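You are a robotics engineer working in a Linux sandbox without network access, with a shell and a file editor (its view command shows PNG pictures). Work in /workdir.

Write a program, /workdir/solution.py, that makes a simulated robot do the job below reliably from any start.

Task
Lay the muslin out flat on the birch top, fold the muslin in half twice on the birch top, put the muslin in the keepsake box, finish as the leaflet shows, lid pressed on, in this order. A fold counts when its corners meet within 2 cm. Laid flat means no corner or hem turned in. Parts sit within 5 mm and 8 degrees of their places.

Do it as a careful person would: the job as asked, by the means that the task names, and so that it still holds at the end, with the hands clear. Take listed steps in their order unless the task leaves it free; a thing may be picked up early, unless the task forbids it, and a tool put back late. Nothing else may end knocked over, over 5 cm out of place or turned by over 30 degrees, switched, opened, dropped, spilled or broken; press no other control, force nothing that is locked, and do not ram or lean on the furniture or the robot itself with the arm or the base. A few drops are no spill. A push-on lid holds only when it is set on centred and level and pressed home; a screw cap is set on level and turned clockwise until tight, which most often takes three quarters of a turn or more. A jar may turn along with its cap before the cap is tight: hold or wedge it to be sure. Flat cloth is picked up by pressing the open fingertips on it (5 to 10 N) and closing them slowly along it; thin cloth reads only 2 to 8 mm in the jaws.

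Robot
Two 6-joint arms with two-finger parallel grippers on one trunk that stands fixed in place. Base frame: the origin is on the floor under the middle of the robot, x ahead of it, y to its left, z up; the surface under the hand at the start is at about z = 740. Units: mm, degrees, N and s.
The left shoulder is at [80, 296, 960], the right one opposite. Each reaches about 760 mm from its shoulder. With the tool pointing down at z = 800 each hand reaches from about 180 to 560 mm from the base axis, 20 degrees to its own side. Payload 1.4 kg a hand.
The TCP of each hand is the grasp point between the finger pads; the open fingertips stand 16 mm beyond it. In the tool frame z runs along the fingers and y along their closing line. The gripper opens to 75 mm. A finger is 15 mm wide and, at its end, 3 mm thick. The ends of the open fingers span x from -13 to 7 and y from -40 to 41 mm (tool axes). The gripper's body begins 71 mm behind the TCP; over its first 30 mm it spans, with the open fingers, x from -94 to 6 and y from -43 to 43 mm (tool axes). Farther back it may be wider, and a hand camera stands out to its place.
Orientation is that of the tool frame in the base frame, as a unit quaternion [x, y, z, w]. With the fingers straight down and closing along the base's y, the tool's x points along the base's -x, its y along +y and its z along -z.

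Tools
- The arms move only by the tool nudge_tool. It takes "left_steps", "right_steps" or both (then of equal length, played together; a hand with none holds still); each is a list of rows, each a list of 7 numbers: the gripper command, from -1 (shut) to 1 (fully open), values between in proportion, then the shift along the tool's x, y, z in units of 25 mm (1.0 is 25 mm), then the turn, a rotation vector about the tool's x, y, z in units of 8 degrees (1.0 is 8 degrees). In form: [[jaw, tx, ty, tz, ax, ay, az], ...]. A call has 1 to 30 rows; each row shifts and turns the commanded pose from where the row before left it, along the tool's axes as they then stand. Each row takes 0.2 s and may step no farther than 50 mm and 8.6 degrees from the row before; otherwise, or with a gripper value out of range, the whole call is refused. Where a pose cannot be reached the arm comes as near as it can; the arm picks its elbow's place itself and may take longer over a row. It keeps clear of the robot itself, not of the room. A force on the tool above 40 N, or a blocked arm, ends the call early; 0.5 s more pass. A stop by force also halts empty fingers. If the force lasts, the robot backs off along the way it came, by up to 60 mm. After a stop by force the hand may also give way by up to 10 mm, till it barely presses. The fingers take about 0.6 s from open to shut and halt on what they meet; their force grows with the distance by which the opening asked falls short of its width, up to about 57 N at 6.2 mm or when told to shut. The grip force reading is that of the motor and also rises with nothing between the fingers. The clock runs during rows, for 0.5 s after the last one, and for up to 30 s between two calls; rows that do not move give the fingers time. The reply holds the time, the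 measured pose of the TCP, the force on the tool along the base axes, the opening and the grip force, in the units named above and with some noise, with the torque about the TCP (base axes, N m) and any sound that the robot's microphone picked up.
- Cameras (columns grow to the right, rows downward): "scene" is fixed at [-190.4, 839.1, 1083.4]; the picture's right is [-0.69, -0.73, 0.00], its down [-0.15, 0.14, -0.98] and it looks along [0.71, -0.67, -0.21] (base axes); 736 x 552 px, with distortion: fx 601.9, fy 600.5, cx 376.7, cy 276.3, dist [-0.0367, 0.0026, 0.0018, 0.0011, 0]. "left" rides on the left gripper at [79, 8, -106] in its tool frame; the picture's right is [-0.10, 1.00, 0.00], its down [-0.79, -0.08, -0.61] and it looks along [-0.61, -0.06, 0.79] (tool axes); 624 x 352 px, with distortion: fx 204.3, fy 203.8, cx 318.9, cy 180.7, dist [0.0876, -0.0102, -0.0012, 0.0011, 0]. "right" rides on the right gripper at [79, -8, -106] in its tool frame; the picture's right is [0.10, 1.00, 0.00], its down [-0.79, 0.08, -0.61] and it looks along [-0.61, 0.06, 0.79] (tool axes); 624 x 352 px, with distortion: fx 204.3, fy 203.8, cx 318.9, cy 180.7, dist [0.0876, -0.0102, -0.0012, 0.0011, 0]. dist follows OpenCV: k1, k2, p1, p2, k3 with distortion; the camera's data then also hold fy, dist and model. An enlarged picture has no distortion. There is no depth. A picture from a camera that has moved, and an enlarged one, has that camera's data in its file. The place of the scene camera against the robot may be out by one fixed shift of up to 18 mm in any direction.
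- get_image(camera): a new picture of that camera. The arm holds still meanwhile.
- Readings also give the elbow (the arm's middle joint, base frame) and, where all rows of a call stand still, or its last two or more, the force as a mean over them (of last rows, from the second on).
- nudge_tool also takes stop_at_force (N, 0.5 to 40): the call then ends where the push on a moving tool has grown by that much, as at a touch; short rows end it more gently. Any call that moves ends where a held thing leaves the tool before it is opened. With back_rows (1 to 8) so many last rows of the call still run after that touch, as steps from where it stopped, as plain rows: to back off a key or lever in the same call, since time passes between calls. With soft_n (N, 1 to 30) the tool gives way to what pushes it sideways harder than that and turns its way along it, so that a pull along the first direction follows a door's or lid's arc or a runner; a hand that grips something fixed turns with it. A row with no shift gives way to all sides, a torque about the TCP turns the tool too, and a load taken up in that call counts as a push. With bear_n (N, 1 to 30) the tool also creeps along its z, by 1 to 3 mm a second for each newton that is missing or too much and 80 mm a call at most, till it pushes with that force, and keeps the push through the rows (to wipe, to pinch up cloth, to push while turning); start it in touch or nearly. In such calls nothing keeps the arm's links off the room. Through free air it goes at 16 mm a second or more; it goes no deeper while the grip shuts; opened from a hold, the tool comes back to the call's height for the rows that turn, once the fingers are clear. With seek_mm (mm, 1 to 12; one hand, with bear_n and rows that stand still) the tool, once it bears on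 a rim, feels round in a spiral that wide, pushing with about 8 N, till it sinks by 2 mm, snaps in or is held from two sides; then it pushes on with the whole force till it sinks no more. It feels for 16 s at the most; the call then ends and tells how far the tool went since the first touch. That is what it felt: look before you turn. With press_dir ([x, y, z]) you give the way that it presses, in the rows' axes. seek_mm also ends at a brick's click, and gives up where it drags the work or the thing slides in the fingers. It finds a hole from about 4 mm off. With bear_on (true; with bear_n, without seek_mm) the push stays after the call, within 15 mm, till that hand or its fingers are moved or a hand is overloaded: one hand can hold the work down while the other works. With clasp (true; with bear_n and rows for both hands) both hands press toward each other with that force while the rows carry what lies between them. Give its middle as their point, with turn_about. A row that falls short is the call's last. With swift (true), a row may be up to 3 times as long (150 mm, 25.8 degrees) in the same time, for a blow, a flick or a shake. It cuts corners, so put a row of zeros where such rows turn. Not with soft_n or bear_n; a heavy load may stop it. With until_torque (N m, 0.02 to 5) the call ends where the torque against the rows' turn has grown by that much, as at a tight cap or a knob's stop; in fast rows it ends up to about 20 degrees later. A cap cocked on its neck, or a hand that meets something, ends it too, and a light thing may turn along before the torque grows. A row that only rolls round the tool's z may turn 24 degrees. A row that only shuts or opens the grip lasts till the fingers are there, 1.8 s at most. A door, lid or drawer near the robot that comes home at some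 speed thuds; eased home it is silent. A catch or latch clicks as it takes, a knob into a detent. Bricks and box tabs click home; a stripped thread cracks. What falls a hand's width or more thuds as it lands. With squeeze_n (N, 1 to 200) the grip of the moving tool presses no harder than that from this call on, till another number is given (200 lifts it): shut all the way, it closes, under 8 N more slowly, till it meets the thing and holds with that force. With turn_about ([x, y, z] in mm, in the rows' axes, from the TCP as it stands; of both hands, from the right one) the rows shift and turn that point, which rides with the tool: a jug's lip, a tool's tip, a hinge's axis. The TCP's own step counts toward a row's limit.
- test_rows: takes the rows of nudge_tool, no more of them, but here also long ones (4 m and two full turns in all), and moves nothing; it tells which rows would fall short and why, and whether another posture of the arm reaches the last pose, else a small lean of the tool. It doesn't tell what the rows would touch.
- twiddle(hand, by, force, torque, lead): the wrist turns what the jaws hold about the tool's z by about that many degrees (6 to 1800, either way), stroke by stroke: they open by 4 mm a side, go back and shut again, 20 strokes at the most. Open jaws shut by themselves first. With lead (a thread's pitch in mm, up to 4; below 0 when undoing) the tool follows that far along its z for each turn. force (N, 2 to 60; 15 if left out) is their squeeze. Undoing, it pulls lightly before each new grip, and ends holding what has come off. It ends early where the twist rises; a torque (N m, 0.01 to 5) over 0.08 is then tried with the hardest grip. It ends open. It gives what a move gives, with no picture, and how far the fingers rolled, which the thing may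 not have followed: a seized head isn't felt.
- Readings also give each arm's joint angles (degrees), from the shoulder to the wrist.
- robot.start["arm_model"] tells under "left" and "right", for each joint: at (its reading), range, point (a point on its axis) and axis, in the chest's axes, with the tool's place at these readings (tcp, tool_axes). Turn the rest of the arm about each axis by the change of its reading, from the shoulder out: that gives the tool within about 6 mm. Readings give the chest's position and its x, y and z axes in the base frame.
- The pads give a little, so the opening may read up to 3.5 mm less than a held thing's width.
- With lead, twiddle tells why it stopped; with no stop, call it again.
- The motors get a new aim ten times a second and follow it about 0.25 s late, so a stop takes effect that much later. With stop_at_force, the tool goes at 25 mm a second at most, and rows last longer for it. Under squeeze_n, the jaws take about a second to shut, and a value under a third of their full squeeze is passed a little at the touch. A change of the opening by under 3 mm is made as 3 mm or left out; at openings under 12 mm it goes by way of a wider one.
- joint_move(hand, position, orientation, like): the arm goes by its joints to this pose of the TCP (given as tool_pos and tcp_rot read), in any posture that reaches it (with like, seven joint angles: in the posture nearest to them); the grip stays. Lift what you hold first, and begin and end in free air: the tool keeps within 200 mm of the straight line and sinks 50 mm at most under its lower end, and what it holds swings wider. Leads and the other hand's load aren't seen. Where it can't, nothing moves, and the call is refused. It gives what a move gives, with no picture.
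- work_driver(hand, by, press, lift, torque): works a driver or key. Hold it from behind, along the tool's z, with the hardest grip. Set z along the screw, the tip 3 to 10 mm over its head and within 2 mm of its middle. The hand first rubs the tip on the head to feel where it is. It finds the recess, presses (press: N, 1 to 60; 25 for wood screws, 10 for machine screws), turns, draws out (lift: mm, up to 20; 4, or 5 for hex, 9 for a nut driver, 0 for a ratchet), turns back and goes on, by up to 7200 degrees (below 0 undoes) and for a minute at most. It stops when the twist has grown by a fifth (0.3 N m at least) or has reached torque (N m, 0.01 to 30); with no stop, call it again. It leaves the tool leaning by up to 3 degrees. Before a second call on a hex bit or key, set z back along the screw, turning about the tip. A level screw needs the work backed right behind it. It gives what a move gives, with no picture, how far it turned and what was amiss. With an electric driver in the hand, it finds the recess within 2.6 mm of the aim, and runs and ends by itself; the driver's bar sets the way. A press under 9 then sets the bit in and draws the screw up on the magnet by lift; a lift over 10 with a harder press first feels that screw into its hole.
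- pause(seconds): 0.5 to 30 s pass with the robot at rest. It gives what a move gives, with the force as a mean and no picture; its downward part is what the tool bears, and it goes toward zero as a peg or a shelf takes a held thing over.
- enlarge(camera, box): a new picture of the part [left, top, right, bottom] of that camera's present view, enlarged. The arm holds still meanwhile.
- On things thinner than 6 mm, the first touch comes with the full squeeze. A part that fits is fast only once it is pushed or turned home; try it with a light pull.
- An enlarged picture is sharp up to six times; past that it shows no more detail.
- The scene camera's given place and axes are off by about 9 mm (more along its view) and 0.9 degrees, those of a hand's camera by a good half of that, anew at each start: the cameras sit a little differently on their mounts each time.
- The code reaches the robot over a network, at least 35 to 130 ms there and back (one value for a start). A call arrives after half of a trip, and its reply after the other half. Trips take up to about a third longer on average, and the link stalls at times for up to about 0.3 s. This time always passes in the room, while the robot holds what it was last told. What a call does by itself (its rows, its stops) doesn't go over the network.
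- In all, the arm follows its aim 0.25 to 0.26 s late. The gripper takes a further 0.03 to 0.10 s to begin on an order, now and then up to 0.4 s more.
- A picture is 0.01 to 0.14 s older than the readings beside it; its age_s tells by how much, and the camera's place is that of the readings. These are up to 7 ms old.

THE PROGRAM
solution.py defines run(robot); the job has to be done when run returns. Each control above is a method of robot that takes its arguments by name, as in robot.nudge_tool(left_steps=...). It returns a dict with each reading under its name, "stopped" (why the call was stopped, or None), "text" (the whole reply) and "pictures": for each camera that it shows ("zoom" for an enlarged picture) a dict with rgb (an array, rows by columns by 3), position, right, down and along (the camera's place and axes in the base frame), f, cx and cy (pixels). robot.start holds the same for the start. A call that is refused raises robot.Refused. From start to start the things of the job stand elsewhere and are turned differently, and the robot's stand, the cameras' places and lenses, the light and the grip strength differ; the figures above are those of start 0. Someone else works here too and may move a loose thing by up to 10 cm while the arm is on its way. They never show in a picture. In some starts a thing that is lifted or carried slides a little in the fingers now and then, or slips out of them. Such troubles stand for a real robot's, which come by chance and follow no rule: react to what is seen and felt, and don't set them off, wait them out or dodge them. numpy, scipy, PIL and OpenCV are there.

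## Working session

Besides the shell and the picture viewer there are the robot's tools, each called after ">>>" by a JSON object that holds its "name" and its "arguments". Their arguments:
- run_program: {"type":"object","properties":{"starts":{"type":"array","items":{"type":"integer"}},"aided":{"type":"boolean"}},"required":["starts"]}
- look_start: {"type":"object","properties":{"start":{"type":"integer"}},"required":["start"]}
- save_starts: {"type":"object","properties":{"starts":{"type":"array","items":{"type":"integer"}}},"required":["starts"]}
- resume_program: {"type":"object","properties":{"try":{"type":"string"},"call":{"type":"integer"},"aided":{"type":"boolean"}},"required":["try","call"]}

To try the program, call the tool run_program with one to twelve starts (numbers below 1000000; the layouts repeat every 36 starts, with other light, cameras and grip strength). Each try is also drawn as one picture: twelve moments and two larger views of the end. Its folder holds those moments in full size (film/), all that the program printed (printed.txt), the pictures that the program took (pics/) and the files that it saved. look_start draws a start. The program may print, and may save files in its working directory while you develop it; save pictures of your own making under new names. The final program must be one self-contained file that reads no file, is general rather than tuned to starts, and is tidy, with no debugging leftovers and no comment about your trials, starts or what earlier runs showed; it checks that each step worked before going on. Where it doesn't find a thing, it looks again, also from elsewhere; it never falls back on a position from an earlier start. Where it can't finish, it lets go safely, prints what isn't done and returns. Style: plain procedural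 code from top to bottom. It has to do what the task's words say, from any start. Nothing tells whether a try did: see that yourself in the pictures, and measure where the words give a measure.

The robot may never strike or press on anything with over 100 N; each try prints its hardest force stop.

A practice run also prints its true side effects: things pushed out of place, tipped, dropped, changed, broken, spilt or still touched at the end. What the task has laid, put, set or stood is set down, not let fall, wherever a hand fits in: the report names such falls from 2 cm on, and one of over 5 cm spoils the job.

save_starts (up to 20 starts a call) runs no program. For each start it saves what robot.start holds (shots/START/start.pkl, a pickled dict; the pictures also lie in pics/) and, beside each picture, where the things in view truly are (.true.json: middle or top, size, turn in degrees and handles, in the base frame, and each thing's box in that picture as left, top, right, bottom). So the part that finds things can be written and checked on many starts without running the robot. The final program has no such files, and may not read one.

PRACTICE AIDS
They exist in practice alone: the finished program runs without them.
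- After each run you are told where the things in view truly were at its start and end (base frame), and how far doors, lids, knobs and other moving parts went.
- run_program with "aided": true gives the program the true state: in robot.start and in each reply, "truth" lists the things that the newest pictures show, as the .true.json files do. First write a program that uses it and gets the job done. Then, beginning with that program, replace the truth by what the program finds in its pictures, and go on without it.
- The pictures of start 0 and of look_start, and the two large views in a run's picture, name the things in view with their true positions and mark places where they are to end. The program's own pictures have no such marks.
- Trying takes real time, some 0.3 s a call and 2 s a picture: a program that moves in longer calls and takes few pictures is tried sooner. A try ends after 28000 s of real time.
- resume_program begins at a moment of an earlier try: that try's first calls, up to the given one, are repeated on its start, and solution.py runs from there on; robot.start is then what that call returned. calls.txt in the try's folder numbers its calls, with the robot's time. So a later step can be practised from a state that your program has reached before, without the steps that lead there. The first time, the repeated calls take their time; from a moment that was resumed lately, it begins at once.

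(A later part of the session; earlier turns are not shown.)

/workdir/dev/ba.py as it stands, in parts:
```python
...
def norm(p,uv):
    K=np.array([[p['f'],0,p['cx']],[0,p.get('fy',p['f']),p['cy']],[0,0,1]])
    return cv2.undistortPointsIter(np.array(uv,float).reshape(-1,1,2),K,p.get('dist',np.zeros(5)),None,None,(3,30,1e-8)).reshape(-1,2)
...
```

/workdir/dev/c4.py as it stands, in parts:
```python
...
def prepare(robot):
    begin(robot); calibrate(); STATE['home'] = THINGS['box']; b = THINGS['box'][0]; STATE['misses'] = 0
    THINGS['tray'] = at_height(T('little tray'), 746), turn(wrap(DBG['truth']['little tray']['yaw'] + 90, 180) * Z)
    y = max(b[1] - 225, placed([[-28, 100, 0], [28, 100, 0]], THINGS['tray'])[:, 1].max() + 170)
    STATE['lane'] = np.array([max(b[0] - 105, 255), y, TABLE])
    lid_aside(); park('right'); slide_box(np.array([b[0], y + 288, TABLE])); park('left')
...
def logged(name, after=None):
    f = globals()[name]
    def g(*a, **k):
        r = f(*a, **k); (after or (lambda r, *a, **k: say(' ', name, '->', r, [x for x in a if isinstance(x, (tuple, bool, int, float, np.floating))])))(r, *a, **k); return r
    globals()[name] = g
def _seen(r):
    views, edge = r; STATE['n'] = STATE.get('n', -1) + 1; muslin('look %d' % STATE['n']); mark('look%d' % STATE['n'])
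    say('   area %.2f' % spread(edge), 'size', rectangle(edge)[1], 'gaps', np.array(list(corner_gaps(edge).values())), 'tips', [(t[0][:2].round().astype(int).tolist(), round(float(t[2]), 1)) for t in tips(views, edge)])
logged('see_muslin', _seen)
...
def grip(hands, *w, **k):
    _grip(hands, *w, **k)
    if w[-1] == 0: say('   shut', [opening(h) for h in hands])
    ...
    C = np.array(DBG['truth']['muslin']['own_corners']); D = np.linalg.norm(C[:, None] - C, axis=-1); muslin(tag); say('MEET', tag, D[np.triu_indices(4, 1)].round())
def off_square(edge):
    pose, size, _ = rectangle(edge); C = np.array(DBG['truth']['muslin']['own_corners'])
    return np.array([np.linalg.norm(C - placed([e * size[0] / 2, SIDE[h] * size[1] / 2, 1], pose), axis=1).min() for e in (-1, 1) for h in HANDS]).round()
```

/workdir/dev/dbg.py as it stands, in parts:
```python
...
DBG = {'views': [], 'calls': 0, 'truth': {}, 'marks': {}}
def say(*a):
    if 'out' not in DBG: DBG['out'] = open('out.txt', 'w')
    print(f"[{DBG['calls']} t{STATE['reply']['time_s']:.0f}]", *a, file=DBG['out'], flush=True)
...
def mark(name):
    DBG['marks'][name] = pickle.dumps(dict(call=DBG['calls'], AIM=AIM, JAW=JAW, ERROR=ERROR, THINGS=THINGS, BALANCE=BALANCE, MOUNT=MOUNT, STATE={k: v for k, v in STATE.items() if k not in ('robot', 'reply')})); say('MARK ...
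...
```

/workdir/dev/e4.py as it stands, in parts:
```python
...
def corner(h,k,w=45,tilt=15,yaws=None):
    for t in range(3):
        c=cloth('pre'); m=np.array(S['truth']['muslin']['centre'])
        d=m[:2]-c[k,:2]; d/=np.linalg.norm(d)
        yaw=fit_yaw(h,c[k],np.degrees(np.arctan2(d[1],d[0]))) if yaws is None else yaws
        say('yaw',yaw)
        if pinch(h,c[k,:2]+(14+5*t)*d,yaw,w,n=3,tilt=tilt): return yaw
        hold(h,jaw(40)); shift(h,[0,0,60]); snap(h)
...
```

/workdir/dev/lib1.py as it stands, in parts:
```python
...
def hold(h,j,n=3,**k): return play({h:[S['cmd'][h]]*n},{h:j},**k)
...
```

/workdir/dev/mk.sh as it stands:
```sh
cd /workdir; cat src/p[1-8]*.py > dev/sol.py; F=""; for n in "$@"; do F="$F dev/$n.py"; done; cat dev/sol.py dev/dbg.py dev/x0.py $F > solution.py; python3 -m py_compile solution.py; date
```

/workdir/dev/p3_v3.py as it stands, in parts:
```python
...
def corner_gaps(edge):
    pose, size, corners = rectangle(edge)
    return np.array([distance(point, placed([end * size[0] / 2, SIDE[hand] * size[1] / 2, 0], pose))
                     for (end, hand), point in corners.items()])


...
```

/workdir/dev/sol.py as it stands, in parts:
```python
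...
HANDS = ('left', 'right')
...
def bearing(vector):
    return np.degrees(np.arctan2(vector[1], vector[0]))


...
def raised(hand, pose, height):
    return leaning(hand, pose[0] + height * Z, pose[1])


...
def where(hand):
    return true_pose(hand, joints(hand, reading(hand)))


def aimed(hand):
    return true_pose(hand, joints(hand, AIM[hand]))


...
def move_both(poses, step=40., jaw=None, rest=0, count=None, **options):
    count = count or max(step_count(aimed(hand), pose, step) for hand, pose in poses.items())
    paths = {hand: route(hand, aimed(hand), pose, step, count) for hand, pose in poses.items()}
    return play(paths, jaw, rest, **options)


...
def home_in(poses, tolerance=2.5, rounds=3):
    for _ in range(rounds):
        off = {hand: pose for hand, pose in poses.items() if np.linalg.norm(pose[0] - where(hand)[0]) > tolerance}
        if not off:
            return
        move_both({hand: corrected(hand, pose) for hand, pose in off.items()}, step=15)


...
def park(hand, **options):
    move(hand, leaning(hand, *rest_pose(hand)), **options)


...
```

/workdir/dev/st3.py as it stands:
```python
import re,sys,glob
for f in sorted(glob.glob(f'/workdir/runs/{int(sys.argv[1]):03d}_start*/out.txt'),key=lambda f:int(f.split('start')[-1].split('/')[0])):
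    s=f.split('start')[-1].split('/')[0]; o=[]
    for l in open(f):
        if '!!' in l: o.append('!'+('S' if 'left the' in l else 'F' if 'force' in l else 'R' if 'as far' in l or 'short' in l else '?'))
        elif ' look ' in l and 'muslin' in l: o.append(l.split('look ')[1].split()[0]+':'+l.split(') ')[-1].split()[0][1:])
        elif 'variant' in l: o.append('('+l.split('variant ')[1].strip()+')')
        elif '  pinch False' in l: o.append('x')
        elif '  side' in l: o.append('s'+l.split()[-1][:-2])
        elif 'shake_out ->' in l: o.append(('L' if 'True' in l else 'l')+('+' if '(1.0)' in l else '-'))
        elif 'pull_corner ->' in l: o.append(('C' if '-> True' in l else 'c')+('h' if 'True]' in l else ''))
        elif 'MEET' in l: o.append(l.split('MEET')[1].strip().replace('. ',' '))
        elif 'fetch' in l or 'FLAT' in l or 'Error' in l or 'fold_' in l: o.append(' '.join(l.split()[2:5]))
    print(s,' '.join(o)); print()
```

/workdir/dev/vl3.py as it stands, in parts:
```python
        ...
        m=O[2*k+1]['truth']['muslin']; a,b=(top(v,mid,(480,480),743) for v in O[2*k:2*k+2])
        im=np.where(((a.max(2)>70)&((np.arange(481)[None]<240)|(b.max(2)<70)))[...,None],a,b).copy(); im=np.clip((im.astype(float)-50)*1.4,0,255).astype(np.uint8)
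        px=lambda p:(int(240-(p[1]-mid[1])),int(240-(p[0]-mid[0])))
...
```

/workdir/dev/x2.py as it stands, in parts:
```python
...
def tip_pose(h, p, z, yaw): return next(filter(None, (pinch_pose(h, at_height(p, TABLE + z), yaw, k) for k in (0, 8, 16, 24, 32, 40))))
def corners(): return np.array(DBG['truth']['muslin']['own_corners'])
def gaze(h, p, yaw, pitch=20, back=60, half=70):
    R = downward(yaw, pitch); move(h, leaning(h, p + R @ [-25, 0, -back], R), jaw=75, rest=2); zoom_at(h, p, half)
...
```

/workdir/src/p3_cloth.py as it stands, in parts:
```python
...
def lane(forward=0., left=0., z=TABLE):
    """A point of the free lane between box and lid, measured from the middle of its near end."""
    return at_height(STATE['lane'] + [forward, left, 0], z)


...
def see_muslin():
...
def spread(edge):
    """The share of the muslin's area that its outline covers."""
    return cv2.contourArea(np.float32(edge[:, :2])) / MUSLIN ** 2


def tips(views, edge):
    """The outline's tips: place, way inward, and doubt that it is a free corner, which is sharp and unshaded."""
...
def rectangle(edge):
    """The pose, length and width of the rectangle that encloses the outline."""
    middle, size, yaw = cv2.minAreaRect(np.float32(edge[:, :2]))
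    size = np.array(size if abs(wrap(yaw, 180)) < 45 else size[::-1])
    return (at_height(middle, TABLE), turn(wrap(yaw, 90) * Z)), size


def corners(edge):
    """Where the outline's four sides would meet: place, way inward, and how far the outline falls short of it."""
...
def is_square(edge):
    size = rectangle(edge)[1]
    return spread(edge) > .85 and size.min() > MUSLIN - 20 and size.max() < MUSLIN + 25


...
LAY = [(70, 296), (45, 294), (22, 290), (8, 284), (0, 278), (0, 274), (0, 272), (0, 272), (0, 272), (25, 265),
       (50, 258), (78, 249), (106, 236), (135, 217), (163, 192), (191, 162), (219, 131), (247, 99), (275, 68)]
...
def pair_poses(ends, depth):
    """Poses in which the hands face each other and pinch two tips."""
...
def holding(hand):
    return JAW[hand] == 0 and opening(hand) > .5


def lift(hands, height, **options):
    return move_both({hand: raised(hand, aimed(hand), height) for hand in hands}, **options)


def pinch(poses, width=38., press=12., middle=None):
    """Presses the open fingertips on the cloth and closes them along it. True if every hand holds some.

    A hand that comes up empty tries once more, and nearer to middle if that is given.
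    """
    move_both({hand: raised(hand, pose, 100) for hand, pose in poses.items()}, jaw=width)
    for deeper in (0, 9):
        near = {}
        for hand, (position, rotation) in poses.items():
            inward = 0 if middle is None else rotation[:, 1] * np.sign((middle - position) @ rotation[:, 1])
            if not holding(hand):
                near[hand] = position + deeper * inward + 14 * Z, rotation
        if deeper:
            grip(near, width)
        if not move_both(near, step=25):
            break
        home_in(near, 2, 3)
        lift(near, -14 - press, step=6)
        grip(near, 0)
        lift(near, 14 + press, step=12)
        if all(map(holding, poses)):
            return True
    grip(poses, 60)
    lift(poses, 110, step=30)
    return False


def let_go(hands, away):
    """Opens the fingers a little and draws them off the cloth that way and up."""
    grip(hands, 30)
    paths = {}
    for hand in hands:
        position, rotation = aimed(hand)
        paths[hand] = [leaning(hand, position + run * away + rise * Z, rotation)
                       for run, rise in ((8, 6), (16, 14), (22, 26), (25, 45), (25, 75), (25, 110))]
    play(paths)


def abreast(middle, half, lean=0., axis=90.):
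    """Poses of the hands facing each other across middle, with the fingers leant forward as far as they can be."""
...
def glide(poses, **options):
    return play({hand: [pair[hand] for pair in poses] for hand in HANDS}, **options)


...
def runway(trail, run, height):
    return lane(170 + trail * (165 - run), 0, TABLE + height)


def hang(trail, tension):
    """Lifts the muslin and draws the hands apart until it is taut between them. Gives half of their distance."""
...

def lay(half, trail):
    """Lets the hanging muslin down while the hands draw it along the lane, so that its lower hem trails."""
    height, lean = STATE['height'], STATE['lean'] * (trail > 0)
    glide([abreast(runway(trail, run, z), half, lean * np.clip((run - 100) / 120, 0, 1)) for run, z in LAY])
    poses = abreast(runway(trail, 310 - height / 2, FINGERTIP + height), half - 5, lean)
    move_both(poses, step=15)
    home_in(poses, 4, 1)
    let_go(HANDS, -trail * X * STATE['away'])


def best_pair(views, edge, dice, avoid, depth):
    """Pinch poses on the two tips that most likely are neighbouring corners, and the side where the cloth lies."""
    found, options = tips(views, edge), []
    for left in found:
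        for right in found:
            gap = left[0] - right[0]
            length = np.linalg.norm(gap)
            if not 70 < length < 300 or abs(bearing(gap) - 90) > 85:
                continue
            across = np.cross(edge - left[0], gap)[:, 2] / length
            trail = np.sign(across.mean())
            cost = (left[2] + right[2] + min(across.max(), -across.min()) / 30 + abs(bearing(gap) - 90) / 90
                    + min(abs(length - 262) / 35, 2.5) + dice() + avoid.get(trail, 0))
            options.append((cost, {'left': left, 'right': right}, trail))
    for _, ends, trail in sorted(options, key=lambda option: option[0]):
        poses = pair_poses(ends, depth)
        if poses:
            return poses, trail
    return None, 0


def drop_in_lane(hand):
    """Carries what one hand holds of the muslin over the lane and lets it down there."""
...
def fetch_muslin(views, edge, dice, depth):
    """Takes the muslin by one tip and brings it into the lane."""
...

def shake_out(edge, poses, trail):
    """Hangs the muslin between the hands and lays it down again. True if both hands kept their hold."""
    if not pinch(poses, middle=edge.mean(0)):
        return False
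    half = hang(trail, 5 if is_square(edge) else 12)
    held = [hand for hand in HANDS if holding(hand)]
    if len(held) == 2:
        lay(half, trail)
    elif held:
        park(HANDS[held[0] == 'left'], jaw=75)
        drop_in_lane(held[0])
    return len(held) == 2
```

```bash
cd /workdir && python3 - <<'E'
p='src/p3_cloth.py'; s=open(p).read()
a=s.index('def pinch(poses'); b=s.index('def let_go(')
s=s[:a]+'''def press_down(hands):
    """Lowers the hands from just above the table until they have stopped on it and press."""
    lift(hands, -22, step=6)
    for _ in range(3):
        heights = {hand: where(hand)[0][2] for hand in hands}
        lift(hands, -7, step=6)
        hands = [hand for hand in hands if where(hand)[0][2] < heights[hand] - 2.5]
        if not hands:
            return


def pinch(poses, width=38., middle=None, hover=False):
    """Presses the open fingertips on the cloth and closes them along it. True if every hand holds some.

    A hand that comes up empty tries once more, nearer to middle if that is given. Hovering, it takes only a flap.
    """
    move_both({hand: raised(hand, pose, 100) for hand, pose in poses.items()}, jaw=width)
    for again in (0, 1):
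        near = {}
        for hand, (position, rotation) in poses.items():
            inward = 0 if middle is None else rotation[:, 1] * np.sign((middle - position) @ rotation[:, 1])
            if not holding(hand):
                near[hand] = position + 9 * again * inward + 14 * Z, rotation
        if again:
            grip(near, width)
        if not move_both(near, step=25):
            break
        home_in(near, 2, 3)
        aims = {hand: aimed(hand) for hand in near}
        if hover:
            lift(near, -11 - 4 * again, step=6)
        else:
            press_down(near)
        grip(near, 0)
        move_both(aims, step=12)
        if all(map(holding, poses)):
            return True
    hands = [hand for hand in HANDS if hand in poses or holding(hand)]
    grip(hands, 60)
    lift(hands, 110, step=30)
    return False


'''+s[b:]
a=s.index('def lay(half'); b=s.index('def best_pair(')
s=s[:a]+'''def lay(half, trail):
    """Lets the hanging muslin down while the hands draw it along the lane, so that its lower hem trails."""
    lean = 32 * (trail > 0)
    glide([abreast(runway(trail, run, z), half, lean * np.clip((run - 100) / 120, 0, 1)) for run, z in LAY])
    poses = abreast(runway(trail, 296, 44), half - 4, lean)
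    move_both(poses, step=15)
    home_in(poses, 4, 1)
    let_go(HANDS, -trail * X)


'''+s[b:]
s=s[:s.index('def shake_out(')]+'''def shake_out(trail, tension):
    """Hangs the held muslin between the hands and lays it down again. True if both hands kept their hold."""
    half = hang(trail, tension)
    held = [hand for hand in HANDS if holding(hand)]
    if len(held) == 2:
        lay(half, trail)
    elif held:
        park(HANDS[held[0] == 'left'], jaw=75)
        drop_in_lane(held[0])
    return len(held) == 2


def take_end(edge, end, flaps):
    """Pinches the two corners at that end of the square muslin, those in flaps by their flaps. True if both are held."""
    found, ends = corners(edge), {}
    for hand in HANDS:
        point, inward, gap = found[end, hand]
        ends[hand] = point + max(1.6 * gap - 20 if hand in flaps else gap - 6, 0) * inward, inward
    poses = pair_poses(ends, 4)
    if not poses:
        return False
    plain = {hand: poses[hand] for hand in HANDS if hand not in flaps}
    move_both({hand: raised(hand, poses[hand], 100) for hand in HANDS})
    return ((not flaps or pinch({hand: poses[hand] for hand in flaps}, 60, hover=True))
            and (not plain or pinch(plain, middle=edge.mean(0))))


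def in_lane(edge):
    middle, rotation = rectangle(edge)[0]
    return np.all(abs(middle - lane(160)) < [45, 35, 1]) and abs(bearing(rotation[:, 0])) < 12


def flatten():
    """Works on the muslin until it lies flat in the lane, and gives its outline then."""
    dice, avoid, before, stuck = np.random.default_rng(1), {}, 0, 0
    hidden = 0                                      # the end where a corner is tucked under
    for attempt in range(26):
        views, edge = see_muslin()
        stuck, before = stuck + 1 if spread(edge) < before + .04 else 0, spread(edge)
        if is_square(edge) and (stuck < 2 or in_lane(edge)):
            gaps = {key: corner[2] for key, corner in corners(edge).items()}
            turned = [key for key in gaps if gaps[key] > 8 + attempt * .4]
            if not turned and spread(edge) > .97 - attempt * .002 and in_lane(edge):
                return edge
            end = -hidden or (max(turned, key=gaps.get)[0] if turned else 1)
            flaps = [hand for hand in HANDS if (end, hand) in turned and not hidden]
            held = take_end(edge, end, flaps)
            if held:
                shake_out(-1 if hidden > 0 else 1, 8)
            hidden = end if flaps and not held else 0
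            continue
        depth = 4 + 22 * (stuck > 1 and stuck % 2 == 0)
        poses, side = best_pair(views, edge, lambda: dice.random() * min(stuck, 3), avoid, depth)
        if not poses or stuck % 5 == 4:
            fetch_muslin(views, edge, dice.random, depth)
        elif pinch(poses, middle=edge.mean(0)) and shake_out(1, 12):
            avoid = {1: 2.5}
    raise RuntimeError('the muslin does not lie flat')
'''
open(p,'w').write(s)
s=open('dev/c4.py').read()
s=s.replace("say('   area %.2f' % spread(edge), 'size', rectangle(edge)[1], 'gaps', np.array(list(corner_gaps(edge).values())), 'tips', [(t[0][:2].round().astype(int).tolist(), round(float(t[2]), 1)) for t in tips(views, edge)])","say('   area %.2f' % spread(edge), 'size', rectangle(edge)[1], *(('gaps', np.array([c[2] for c in corners(edge).values()]).round(), 'off', off_square(edge)) if is_square(edge) else ('tips', [(t[0][:2].round().astype(int).tolist(), round(float(t[2]), 1)) for t in tips(views, edge)])))")
s=s[:s.index('def off_square')]+'''def off_square(edge):
    C = np.array(DBG['truth']['muslin']['own_corners']); return np.array([np.linalg.norm(C - c[0] - Z, axis=1).min() for c in corners(edge).values()]).round()
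logged('take_end', lambda r, e, end, flaps: say('  take_end', r, end, flaps))
logged('press_down', lambda r, hands: say('   pressed', [(round(where(h)[0][2] - 756), round(aimed(h)[0][2] - where(h)[0][2])) for h in hands]))
'''
open('dev/c4.py','w').write(s)
s=open('dev/x2.py').read().replace("def corners(): return np.array(DBG['truth']['muslin']['own_corners'])\n","")
open('dev/x2.py','w').write(s)
s=open('dev/st3.py').read()
s=s.replace("        elif 'variant' in l","        elif ' gaps ' in l: o.append('g'+l.split('gaps')[1].split('off')[0].replace('.','').replace('[ ','[').replace('  ',' ').strip().replace(' ',','))\n        elif 'take_end' in l: o.append(('T' if 'True' in l else 't')+('n' if ' -1 ' in l else 'f')+''.join(c for c,w in (('<','left'),('>','right')) if w in l))\n        elif 'variant' in l")
s=s.replace("('+' if '(1.0)' in l else '-')","('-' if '[-1' in l else '')").replace("for f in sorted(glob.glob(f'/workdir/runs/{int(sys.argv[1]):03d}_start*/out.txt'),","for f in sorted([f for r in sys.argv[1].split(',') for f in glob.glob(f'/workdir/runs/{int(r):03d}_start*/out.txt')],").replace("print(s,' '.join(o)); print()","print(s,' '.join(o))")
open('dev/st3.py','w').write(s)
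E
cat > dev/e24.py <<'E'
def main(robot):
    prepare(robot); edge = flatten(); say('FLAT'); mark('flat')
E
sed -i 's/for attempt in range(26)/for attempt in range(STATE.get("tries", 26))/' src/p3_cloth.py
sed -i 's/prepare(robot); edge/prepare(robot); STATE["tries"] = 10; edge/' dev/e24.py
bash dev/mk.sh x1 c4 x2 x3 e24
```

```text
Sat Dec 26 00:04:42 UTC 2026
```

>>> {"name": "run_program", "arguments": {"starts": [0,8,22,26,31,29,14,5,15,33], "aided": true}}

```text
start 0: the program ran to its end; ended at 412 s after 312 calls; force stops 2, the hardest at 40 N; side effects: none; picture: runs/039_start0/film.png
truly, at the start (base frame, mm): muslin middle [444.0, 51.0, 758.0], its own corners [[354.0, 88.0, 747.0], [394.0, 5.0, 741.0], [508.0, -1.0, 742.0], [453.0, 124.0, 741.0]], 21% lying open; birch top top [536.0, -5.0, 740.0], turned -90.0 degrees; keepsake box inside top [375.0, 315.0, 744.0], turned -90.0 degrees; little tray middle [563.0, -230.0, 756.0], turned -98.0 degrees; tooth tin middle [582.0, -390.0, 757.0], turned 61.0 degrees; toy brick middle [463.0, -378.0, 758.0], turned -91.0 degrees; keepsake lid middle [376.0, -148.0, 769.0], turned -102.0 degrees; room light switch middle [300.0, -483.0, 1150.0], slid to -0.0 (shut 0.0, open 4.0); keepsake box middle [375.0, 315.0, 775.0], turned -90.0 degrees; lid board middle [434.0, -245.0, 743.0], turned -98.0 degrees
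truly, at the end (base frame, mm): muslin middle [428.0, 94.0, 742.0], its own corners [[289.0, -25.0, 753.0], [314.0, 191.0, 741.0], [570.0, 164.0, 742.0], [547.0, -33.0, 741.0]], 88% lying open; birch top top [536.0, -5.0, 740.0], turned -90.0 degrees; little tray middle [563.0, -230.0, 756.0], turned -98.0 degrees; tooth tin middle [582.0, -390.0, 757.0], turned 61.0 degrees; toy brick middle [463.0, -378.0, 758.0], turned -91.0 degrees; keepsake lid middle [363.0, -168.0, 769.0], turned -92.0 degrees; keepsake box middle [371.0, 375.0, 775.0], turned -90.0 degrees; lid board middle [434.0, -245.0, 743.0], turned -98.0 degrees
truly, parts that move: room light switch slides from 0 (shut) to 4 (open) mm: -0 at the start, -0 to -0 on the way, -0 at the end; pink kit box left front ear turns from 90 (shut) to 0 (open) degrees: -0 at the start, -0 to -0 on the way, -0 at the end; pink kit box left back ear turns from 90 (shut) to 0 (open) degrees: 0 at the start, 0 to 0 on the way, 0 at the end; pink kit box left lid wing turns from 90 (shut) to 0 (open) degrees: 0 at the start, 0 to 0 on the way, 0 at the end; pink kit box left side turns from 90 (shut) to 0 (open) degrees: -0 at the start, -0 to -0 on the way, -0 at the end; pink kit box front wall turns from 90 (shut) to 0 (open) degrees: -0 at the start, -0 to -0 on the way, -0 at the end; pink kit box back wall turns from 90 (shut) to 0 (open) degrees: -0 at the start, -0 to -0 on the way, -0 at the end; pink kit box inner wall turns from 90 (shut) to 0 (open) degrees: -0 at the start, -0 to -0 on the way, -0 at the end
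EXC RuntimeError: the muslin does not lie flat

start 8: the program ran to its end; ended at 365 s after 287 calls; force stops 0; side effects: none; picture: runs/039_start8/film.png
truly, at the start (base frame, mm): muslin middle [442.0, 42.0, 759.0], its own corners [[354.0, 62.0, 745.0], [389.0, 0.0, 741.0], [499.0, -11.0, 741.0], [450.0, 140.0, 741.0]], 22% lying open; birch top top [536.0, -5.0, 740.0], turned -90.0 degrees; keepsake box inside top [375.0, 315.0, 744.0], turned -90.0 degrees; little tray middle [590.0, -187.0, 756.0], turned 88.0 degrees; tooth tin middle [554.0, -401.0, 758.0], turned -119.0 degrees; toy brick middle [599.0, -337.0, 758.0], turned -117.0 degrees; keepsake lid middle [413.0, -205.0, 769.0], turned 0.0 degrees; keepsake box middle [375.0, 315.0, 775.0], turned -90.0 degrees; lid board middle [461.0, -268.0, 743.0], turned -91.0 degrees
truly, at the end (base frame, mm): muslin middle [432.0, 103.0, 741.0], its own corners [[569.0, 229.0, 749.0], [563.0, -36.0, 741.0], [293.0, -32.0, 742.0], [318.0, 204.0, 741.0]], 98% lying open; birch top top [536.0, -5.0, 740.0], turned -90.0 degrees; keepsake box inside top [376.0, 376.0, 744.0], turned -90.0 degrees; little tray middle [590.0, -187.0, 756.0], turned 88.0 degrees; tooth tin middle [554.0, -401.0, 758.0], turned -119.0 degrees; toy brick middle [599.0, -337.0, 758.0], turned -117.0 degrees; keepsake lid middle [404.0, -207.0, 769.0], turned 1.0 degrees; keepsake box middle [376.0, 376.0, 775.0], turned -90.0 degrees; lid board middle [461.0, -268.0, 743.0], turned -91.0 degrees
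EXC RuntimeError: the muslin does not lie flat

start 22: the program ran to its end; ended at 391 s after 295 calls; force stops 0; side effects: none; picture: runs/039_start22/film.png
truly, at the start (base frame, mm): muslin middle [480.0, 44.0, 760.0], its own corners [[392.0, 55.0, 746.0], [423.0, 11.0, 741.0], [543.0, -6.0, 742.0], [512.0, 146.0, 741.0]], 23% lying open; birch top top [536.0, -5.0, 740.0], turned -90.0 degrees; keepsake box inside top [375.0, 315.0, 744.0], turned -90.0 degrees; little tray middle [582.0, -243.0, 756.0], turned -89.0 degrees; tooth tin middle [545.0, -422.0, 756.0], turned -76.0 degrees; toy brick middle [389.0, -373.0, 758.0], turned -166.0 degrees; keepsake lid middle [369.0, -190.0, 768.0], turned -80.0 degrees; lid board middle [456.0, -277.0, 743.0], turned -89.0 degrees; keepsake box middle [375.0, 315.0, 775.0], turned -90.0 degrees
truly, at the end (base frame, mm): muslin middle [407.0, 92.0, 742.0], its own corners [[315.0, -41.0, 743.0], [322.0, 218.0, 741.0], [542.0, 225.0, 741.0], [499.0, -38.0, 741.0]], 84% lying open; birch top top [536.0, -5.0, 740.0], turned -90.0 degrees; keepsake box inside top [374.0, 375.0, 744.0], turned -91.0 degrees; little tray middle [582.0, -243.0, 756.0], turned -89.0 degrees; tooth tin middle [545.0, -422.0, 756.0], turned -76.0 degrees; toy brick middle [389.0, -373.0, 758.0], turned -166.0 degrees; keepsake lid middle [311.0, -224.0, 768.0], turned -90.0 degrees; keepsake box middle [374.0, 375.0, 775.0], turned -91.0 degrees; lid board middle [456.0, -277.0, 743.0], turned -89.0 degrees
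EXC RuntimeError: the muslin does not lie flat

start 26: the program ran to its end; ended at 306 s after 235 calls; force stops 0; side effects: none; picture: runs/039_start26/film.png
truly, at the start (base frame, mm): muslin middle [486.0, 31.0, 763.0], its own corners [[399.0, 41.0, 744.0], [445.0, -4.0, 741.0], [539.0, -44.0, 748.0], [494.0, 129.0, 743.0]], 21% lying open; birch top top [536.0, -5.0, 740.0], turned -90.0 degrees; keepsake box inside top [375.0, 315.0, 744.0], turned -90.0 degrees; little tray middle [599.0, -212.0, 755.0], turned 87.0 degrees; tooth tin middle [599.0, -374.0, 757.0], turned -76.0 degrees; toy brick middle [502.0, -390.0, 758.0], turned -15.0 degrees; keepsake lid middle [388.0, -153.0, 769.0], turned 66.0 degrees; keepsake box middle [375.0, 315.0, 775.0], turned -90.0 degrees; lid board middle [433.0, -262.0, 743.0], turned -90.0 degrees; pink baby t-shirt middle [741.0, 88.0, 770.0], its own corners (two of the hem, then the upper outer ends) [[681.0, 52.0, 742.0], [722.0, 73.0, 741.0], [817.0, 38.0, 744.0], [698.0, 179.0, 741.0]], the middle of its top edge [816.0, 132.0, 749.0], 24% lying open
truly, at the end (base frame, mm): muslin middle [420.0, 82.0, 741.0], its own corners [[544.0, -62.0, 744.0], [275.0, -40.0, 744.0], [295.0, 225.0, 741.0], [561.0, 212.0, 741.0]], 98% lying open; birch top top [536.0, -5.0, 740.0], turned -90.0 degrees; keepsake box inside top [373.0, 374.0, 744.0], turned -90.0 degrees; little tray middle [599.0, -212.0, 755.0], turned 87.0 degrees; tooth tin middle [599.0, -374.0, 757.0], turned -76.0 degrees; toy brick middle [502.0, -390.0, 758.0], turned -15.0 degrees; keepsake lid middle [311.0, -242.0, 769.0], turned 90.0 degrees; keepsake box middle [373.0, 374.0, 775.0], turned -90.0 degrees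; lid board middle [433.0, -262.0, 743.0], turned -90.0 degrees; room light switch middle [300.0, -483.0, 1150.0], slid to -0.0 (shut 0.0, open 4.0)
truly, parts that move: room light switch slides from 0 (shut) to 4 (open) mm: -0 at the start, -0 to -0 on the way, -0 at the end

start 31: the program ran to its end; ended at 365 s after 286 calls; force stops 0; side effects: none; picture: runs/039_start31/film.png
truly, at the start (base frame, mm): muslin middle [441.0, 32.0, 762.0], its own corners [[361.0, 60.0, 741.0], [390.0, -15.0, 741.0], [501.0, -31.0, 741.0], [474.0, 121.0, 741.0]], 23% lying open; birch top top [536.0, -5.0, 740.0], turned -90.0 degrees; keepsake box inside top [375.0, 315.0, 744.0], turned -90.0 degrees; little tray middle [562.0, -208.0, 756.0], turned -82.0 degrees; tooth tin middle [590.0, -371.0, 758.0], turned -149.0 degrees; toy brick middle [471.0, -403.0, 752.0], turned 97.0 degrees; keepsake lid middle [390.0, -238.0, 769.0], turned -82.0 degrees; keepsake box middle [375.0, 315.0, 775.0], turned -90.0 degrees; lid board middle [441.0, -256.0, 743.0], turned -82.0 degrees
truly, at the end (base frame, mm): muslin middle [425.0, 90.0, 742.0], its own corners [[290.0, 219.0, 744.0], [308.0, -37.0, 758.0], [557.0, -42.0, 758.0], [555.0, 220.0, 753.0]], 97% lying open; birch top top [536.0, -5.0, 740.0], turned -90.0 degrees; keepsake box inside top [374.0, 379.0, 744.0], turned -92.0 degrees; little tray middle [562.0, -208.0, 756.0], turned -82.0 degrees; tooth tin middle [590.0, -371.0, 758.0], turned -149.0 degrees; toy brick middle [471.0, -403.0, 752.0], turned 97.0 degrees; keepsake lid middle [313.0, -242.0, 769.0], turned -90.0 degrees; keepsake box middle [374.0, 379.0, 775.0], turned -92.0 degrees; lid board middle [441.0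, -256.0, 743.0], turned -82.0 degrees
EXC RuntimeError: the muslin does not lie flat

start 29: the program ran to its end; ended at 295 s after 230 calls; force stops 0; side effects: none; picture: runs/039_start29/film.png
truly, at the start (base frame, mm): muslin middle [473.0, 27.0, 759.0], its own corners [[389.0, 49.0, 745.0], [432.0, -26.0, 741.0], [535.0, 10.0, 741.0], [506.0, 140.0, 741.0]], 24% lying open; birch top top [536.0, -5.0, 740.0], turned -90.0 degrees; keepsake box inside top [375.0, 315.0, 744.0], turned -90.0 degrees; little tray middle [608.0, -179.0, 755.0], turned -89.0 degrees; tooth tin middle [568.0, -394.0, 758.0], turned -88.0 degrees; toy brick middle [510.0, -414.0, 758.0], turned 73.0 degrees; keepsake lid middle [430.0, -158.0, 769.0], turned 174.0 degrees; keepsake box middle [375.0, 315.0, 775.0], turned -90.0 degrees; lid board middle [443.0, -288.0, 743.0], turned -88.0 degrees
truly, at the end (base frame, mm): muslin middle [472.0, 94.0, 742.0], its own corners [[598.0, -40.0, 755.0], [339.0, -37.0, 741.0], [340.0, 230.0, 748.0], [609.0, 219.0, 741.0]], 97% lying open; birch top top [536.0, -5.0, 740.0], turned -90.0 degrees; keepsake box inside top [373.0, 376.0, 744.0], turned -90.0 degrees; little tray middle [608.0, -179.0, 755.0], turned -89.0 degrees; tooth tin middle [568.0, -394.0, 758.0], turned -88.0 degrees; toy brick middle [510.0, -414.0, 758.0], turned 73.0 degrees; keepsake lid middle [310.0, -242.0, 768.0], turned 180.0 degrees; keepsake box middle [373.0, 376.0, 775.0], turned -90.0 degrees; lid board middle [443.0, -288.0, 743.0], turned -88.0 degrees

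start 14: the program ran to its end; ended at 230 s after 182 calls; force stops 0; side effects: none; picture: runs/039_start14/film.png
truly, at the start (base frame, mm): muslin middle [432.0, 45.0, 758.0], its own corners [[356.0, 81.0, 746.0], [382.0, 9.0, 741.0], [479.0, -39.0, 741.0], [472.0, 141.0, 741.0]], 22% lying open; birch top top [536.0, -5.0, 740.0], turned -90.0 degrees; keepsake box inside top [375.0, 315.0, 744.0], turned -90.0 degrees; little tray middle [569.0, -147.0, 756.0], turned -75.0 degrees; tooth tin middle [608.0, -354.0, 758.0], turned 148.0 degrees; toy brick middle [514.0, -395.0, 758.0], turned -2.0 degrees; keepsake lid middle [403.0, -262.0, 769.0], turned -82.0 degrees; keepsake box middle [375.0, 315.0, 775.0], turned -90.0 degrees; lid board middle [454.0, -280.0, 743.0], turned -82.0 degrees
truly, at the end (base frame, mm): muslin middle [430.0, 138.0, 741.0], its own corners [[288.0, 266.0, 747.0], [300.0, -2.0, 746.0], [573.0, 8.0, 747.0], [559.0, 279.0, 747.0]], 98% lying open; birch top top [536.0, -5.0, 740.0], turned -90.0 degrees; keepsake box inside top [375.0, 410.0, 744.0], turned -90.0 degrees; little tray middle [569.0, -147.0, 756.0], turned -75.0 degrees; tooth tin middle [608.0, -354.0, 758.0], turned 148.0 degrees; toy brick middle [514.0, -395.0, 758.0], turned -2.0 degrees; keepsake lid middle [312.0, -245.0, 768.0], turned -89.0 degrees; keepsake box middle [375.0, 410.0, 775.0], turned -90.0 degrees; lid board middle [454.0, -280.0, 743.0], turned -82.0 degrees

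start 5: the program ran to its end; ended at 303 s after 234 calls; force stops 0; side effects: none; picture: runs/039_start5/film.png
truly, at the start (base frame, mm): muslin middle [499.0, -53.0, 762.0], its own corners [[408.0, -51.0, 745.0], [457.0, -103.0, 741.0], [556.0, -121.0, 747.0], [508.0, 37.0, 741.0]], 21% lying open; birch top top [536.0, -105.0, 740.0], turned -90.0 degrees; keepsake box inside top [375.0, 215.0, 744.0], turned -90.0 degrees; little tray middle [582.0, -334.0, 756.0], turned -92.0 degrees; tooth tin middle [530.0, -485.0, 758.0], turned 79.0 degrees; toy brick middle [609.0, -488.0, 758.0], turned 168.0 degrees; keepsake lid middle [389.0, -266.0, 769.0], turned 14.0 degrees; keepsake box middle [375.0, 215.0, 775.0], turned -90.0 degrees; lid board middle [455.0, -361.0, 743.0], turned -92.0 degrees
truly, at the end (base frame, mm): muslin middle [473.0, -12.0, 742.0], its own corners [[345.0, -151.0, 741.0], [605.0, -146.0, 741.0], [600.0, 127.0, 754.0], [340.0, 117.0, 753.0]], 97% lying open; birch top top [536.0, -105.0, 740.0], turned -90.0 degrees; keepsake box inside top [370.0, 280.0, 744.0], turned -92.0 degrees; little tray middle [582.0, -334.0, 756.0], turned -92.0 degrees; tooth tin middle [530.0, -485.0, 758.0], turned 79.0 degrees; toy brick middle [609.0, -488.0, 758.0], turned 167.0 degrees; keepsake lid middle [314.0, -342.0, 769.0], turned 0.0 degrees; keepsake box middle [370.0, 280.0, 775.0], turned -92.0 degrees; lid board middle [455.0, -361.0, 743.0], turned -92.0 degrees

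start 15: the program ran to its end; ended at 190 s after 154 calls; force stops 0; side effects: none; picture: runs/039_start15/film.png
truly, at the start (base frame, mm): muslin middle [418.0, 49.0, 760.0], its own corners [[330.0, 61.0, 746.0], [362.0, 12.0, 741.0], [499.0, -8.0, 741.0], [436.0, 132.0, 741.0]], 24% lying open; birch top top [486.0, -5.0, 740.0], turned -90.0 degrees; keepsake box inside top [325.0, 315.0, 744.0], turned -90.0 degrees; little tray middle [532.0, -231.0, 756.0], turned 86.0 degrees; tooth tin middle [491.0, -408.0, 758.0], turned -28.0 degrees; toy brick middle [400.0, -401.0, 758.0], turned -76.0 degrees; keepsake lid middle [344.0, -251.0, 769.0], turned -87.0 degrees; room light switch middle [250.0, -483.0, 1150.0], slid to -0.0 (shut 0.0, open 4.0); keepsake box middle [325.0, 315.0, 775.0], turned -90.0 degrees; lid board middle [393.0, -274.0, 743.0], turned -87.0 degrees; pink baby t-shirt middle [691.0, 88.0, 770.0], its own corners (two of the hem, then the upper outer ends) [[631.0, 52.0, 742.0], [672.0, 73.0, 741.0], [767.0, 38.0, 744.0], [648.0, 179.0, 741.0]], the middle of its top edge [766.0, 132.0, 749.0], 24% lying open; leaflet middle [696.0, -280.0, 873.0], turned -91.0 degrees
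truly, at the end (base frame, mm): muslin middle [410.0, 94.0, 742.0], its own corners [[544.0, 237.0, 741.0], [275.0, 219.0, 748.0], [280.0, -41.0, 752.0], [542.0, -32.0, 756.0]], 96% lying open; birch top top [486.0, -5.0, 740.0], turned -90.0 degrees; keepsake box inside top [325.0, 375.0, 744.0], turned -90.0 degrees; little tray middle [532.0, -231.0, 756.0], turned 86.0 degrees; tooth tin middle [491.0, -408.0, 758.0], turned -28.0 degrees; toy brick middle [400.0, -401.0, 758.0], turned -76.0 degrees; keepsake lid middle [268.0, -244.0, 768.0], turned -90.0 degrees; keepsake box middle [325.0, 375.0, 775.0], turned -90.0 degrees; lid board middle [393.0, -274.0, 743.0], turned -87.0 degrees; leaflet middle [696.0, -280.0, 873.0], turned -91.0 degrees; pink baby t-shirt middle [691.0, 88.0, 770.0], its own corners (two of the hem, then the upper outer ends) [[631.0, 52.0, 742.0], [672.0, 73.0, 741.0], [767.0, 38.0, 744.0], [648.0, 179.0, 741.0]], the middle of its top edge [766.0, 132.0, 749.0], 24% lying open; leaflet middle [699.0, 470.0, 873.0], turned -90.0 degrees
truly, parts that move: room light switch slides from 0 (shut) to 4 (open) mm: -0 at the start, -0 to -0 on the way, -0 at the end; pink kit box lid turns from 90 (shut) to 0 (open) degrees: -0 at the start, -0 to -0 on the way, -0 at the end; pink kit box lid flap turns from 90 (shut) to 0 (open) degrees: 0 at the start, 0 to 0 on the way, 0 at the end

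start 33: the program ran to its end; ended at 377 s after 288 calls; force stops 0; side effects: baby tee was pushed out of place; picture: runs/039_start33/film.png
truly, at the start (base frame, mm): muslin middle [388.0, 41.0, 758.0], its own corners [[286.0, 65.0, 744.0], [332.0, -32.0, 741.0], [446.0, -41.0, 742.0], [432.0, 124.0, 741.0]], 27% lying open; birch top top [436.0, -5.0, 740.0], turned -90.0 degrees; keepsake box inside top [275.0, 315.0, 744.0], turned -90.0 degrees; little tray middle [465.0, -157.0, 756.0], turned -91.0 degrees; tooth tin middle [466.0, -319.0, 758.0], turned -78.0 degrees; toy brick middle [326.0, -409.0, 756.0], turned -111.0 degrees; keepsake lid middle [266.0, -228.0, 769.0], turned -173.0 degrees; keepsake box middle [275.0, 315.0, 775.0], turned -90.0 degrees; lid board middle [338.0, -264.0, 743.0], turned -90.0 degrees; pink baby t-shirt middle [641.0, 88.0, 770.0], its own corners (two of the hem, then the upper outer ends) [[581.0, 52.0, 742.0], [622.0, 73.0, 741.0], [717.0, 38.0, 744.0], [598.0, 179.0, 741.0]], the middle of its top edge [716.0, 132.0, 749.0], 24% lying open; leaflet middle [641.0, -280.0, 873.0], turned -90.0 degrees; leaflet middle [649.0, 470.0, 873.0], turned -90.0 degrees
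truly, at the end (base frame, mm): muslin middle [469.0, -10.0, 748.0], its own corners [[412.0, 36.0, 741.0], [555.0, -53.0, 757.0], [308.0, -48.0, 751.0], [510.0, -83.0, 754.0]], 35% lying open; birch top top [436.0, -5.0, 740.0], turned -90.0 degrees; keepsake box inside top [270.0, 396.0, 744.0], turned -89.0 degrees; little tray middle [464.0, -163.0, 756.0], turned -84.0 degrees; tooth tin middle [466.0, -319.0, 758.0], turned -78.0 degrees; toy brick middle [326.0, -409.0, 756.0], turned -111.0 degrees; keepsake lid middle [269.0, -242.0, 769.0], turned -179.0 degrees; pink baby t-shirt middle [373.0, 149.0, 752.0], its own corners (two of the hem, then the upper outer ends) [[327.0, -6.0, 748.0], [494.0, 17.0, 767.0], [502.0, 279.0, 746.0], [308.0, 224.0, 743.0]], the middle of its top edge [327.0, 239.0, 743.0], 65% lying open; keepsake box middle [270.0, 396.0, 775.0], turned -89.0 degrees; lid board middle [338.0, -264.0, 743.0], turned -90.0 degrees; leaflet middle [649.0, 470.0, 873.0], turned -90.0 degrees
truly, parts that move: room light switch slides from 0 (shut) to 4 (open) mm: -0 at the start, -0 to -0 on the way, -0 at the end; pink kit box left back ear turns from 90 (shut) to 0 (open) degrees: 0 at the start, 0 to 0 on the way, 0 at the end; pink kit box left lid wing turns from 90 (shut) to 0 (open) degrees: 0 at the start, 0 to 0 on the way, 0 at the end; pink kit box left front ear turns from 90 (shut) to 0 (open) degrees: -0 at the start, -0 to -0 on the way, -0 at the end; pink kit box left side turns from 90 (shut) to 0 (open) degrees: -0 at the start, -0 to -0 on the way, -0 at the end; pink kit box back wall turns from 90 (shut) to 0 (open) degrees: -0 at the start, -0 to -0 on the way, -0 at the end; pink kit box front wall turns from 90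 (shut) to 0 (open) degrees: -0 at the start, -0 to -0 on the way, -0 at the end; pink kit box lid turns from 90 (shut) to 0 (open) degrees: -0 at the start, -0 to -0 on the way, -0 at the end
EXC RuntimeError: the muslin does not lie flat
```

```bash
cd /workdir/dev; python3 st3.py 39
```

```text
0 !S 0:.21 s-1 L 1:.61 s-1 !F L 2:.76 s-1 L 3:.74 s-1 L 4:.75 s-1 L 5:.69 s-1 L 6:.56 s-1 fetch_muslin -> None 7:.27 s-1 L 8:.42 s-1 !F !R L 9:.76 s-1 L = 10; edge muslin does not muslin does not
5 0:.21 s1 L 1:.67 s1 !R L 2:.96 g[5,8,-0,16] x tf> 3:.96 g[5,8,-1,16] Tn L- 4:.94 g[3,15,3,5] s-1 L 5:.79 s-1 L 6:.96 g[2,11,11,11] x tf<> 7:.95 g[1,13,11,6] Tn L- 8:.97 g[11,6,6,5] FLAT
8 !S 0:.22 s-1 L 1:.54 s1 L 2:.89 g[13,5,9,12] Tn< L 3:.8 s-1 x 4:.85 g[24,5,16,-5] Tn< L 5:.88 g[16,-8,8,8] Tn< L 6:.82 s-1 x 7:.85 g[15,7,10,4] s-1 x 8:.89 g[11,4,7,8] Tf L 9:.86 s-1 L = 10; edge muslin does not muslin does not
14 0:.22 s-1 x 1:.23 s-1 x 2:.23 s-1 L 3:.69 s-1 L 4:.95 g[0,10,4,1] Tn> L 5:.98 g[7,4,4,-0] FLAT
15 0:.24 s-1 x 1:.26 s-1 !R L 2:.54 s-1 L 3:.97 g[17,4,1,6] Tn< L 4:.96 g[8,9,1,6] FLAT
22 0:.23 s1 L 1:.73 s1 L 2:.77 s1 L 3:.89 g[3,9,2,19] x tf> 4:.88 g[4,11,2,27] Tn L- 5:.82 s-1 L 6:.63 s-1 L 7:.79 s-1 L 8:.93 g[12,6,12,5] Tn< L 9:.93 g[8,7,16,-1] Tf< L = 10; edge muslin does not muslin does not
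26 0:.21 s1 L 1:.49 s-1 L 2:.85 g[2,7,4,5] Tf L 3:.93 g[10,5,2,35] Tf> L 4:.95 g[2,28,6,3] Tn> L 5:.97 g[5,22,5,3] Tn> L 6:.99 g[3,17,5,2] Tn> L 7:.98 g[8,3,5,1] FLAT
29 0:.24 s1 L 1:.53 s-1 L 2:.67 s-1 L 3:.96 g[12,3,7,14] Tf> L 4:.98 g[7,11,12,3] Tf< L 5:.99 g[15,0,5,15] x tf> 6:.99 g[16,-0,6,12] Tn L- 7:.97 g[8,8,9,7] FLAT
31 0:.23 s-1 L 1:.66 s-1 L 2:.55 s-1 L 3:.74 s-1 L 4:.82 s-1 L 5:.95 g[7,10,5,21] Tf> L 6:.82 s-1 L 7:.97 g[6,2,5,23] x tf> 8:.95 g[6,4,7,31] Tn L- 9:.87 g[7,24,1,-5] Tn> L = 10; edge muslin does not muslin does not
33 0:.27 s-1 L 1:.56 s-1 x 2:.58 s-1 !S l 3:.33 s1 L 4:.79 s1 L 5:.95 g[8,8,2,11] Tf> L 6:.91 s-1 L 7:.33 s-1 x 8:.33 s-1 x 9:.33 s-1 fetch_muslin -> None = 10; edge muslin does not muslin does not
```

```bash
cd /workdir/dev && sed -i 's/cv2.imwrite(.a.png.,mont(ims,N,1380\/\/N))/cv2.imwrite("a.png",mont(ims,N,1380\/\/N))/; s/np.clip((im.astype(float)-50)\*1.4,0,255)/np.clip((im.astype(float)-40)*1.3,0,255)/' vl3.py && python3 vl3.py 39 31:0:10,22:0:10,29:0:5 5
```

```text
(no output)
```

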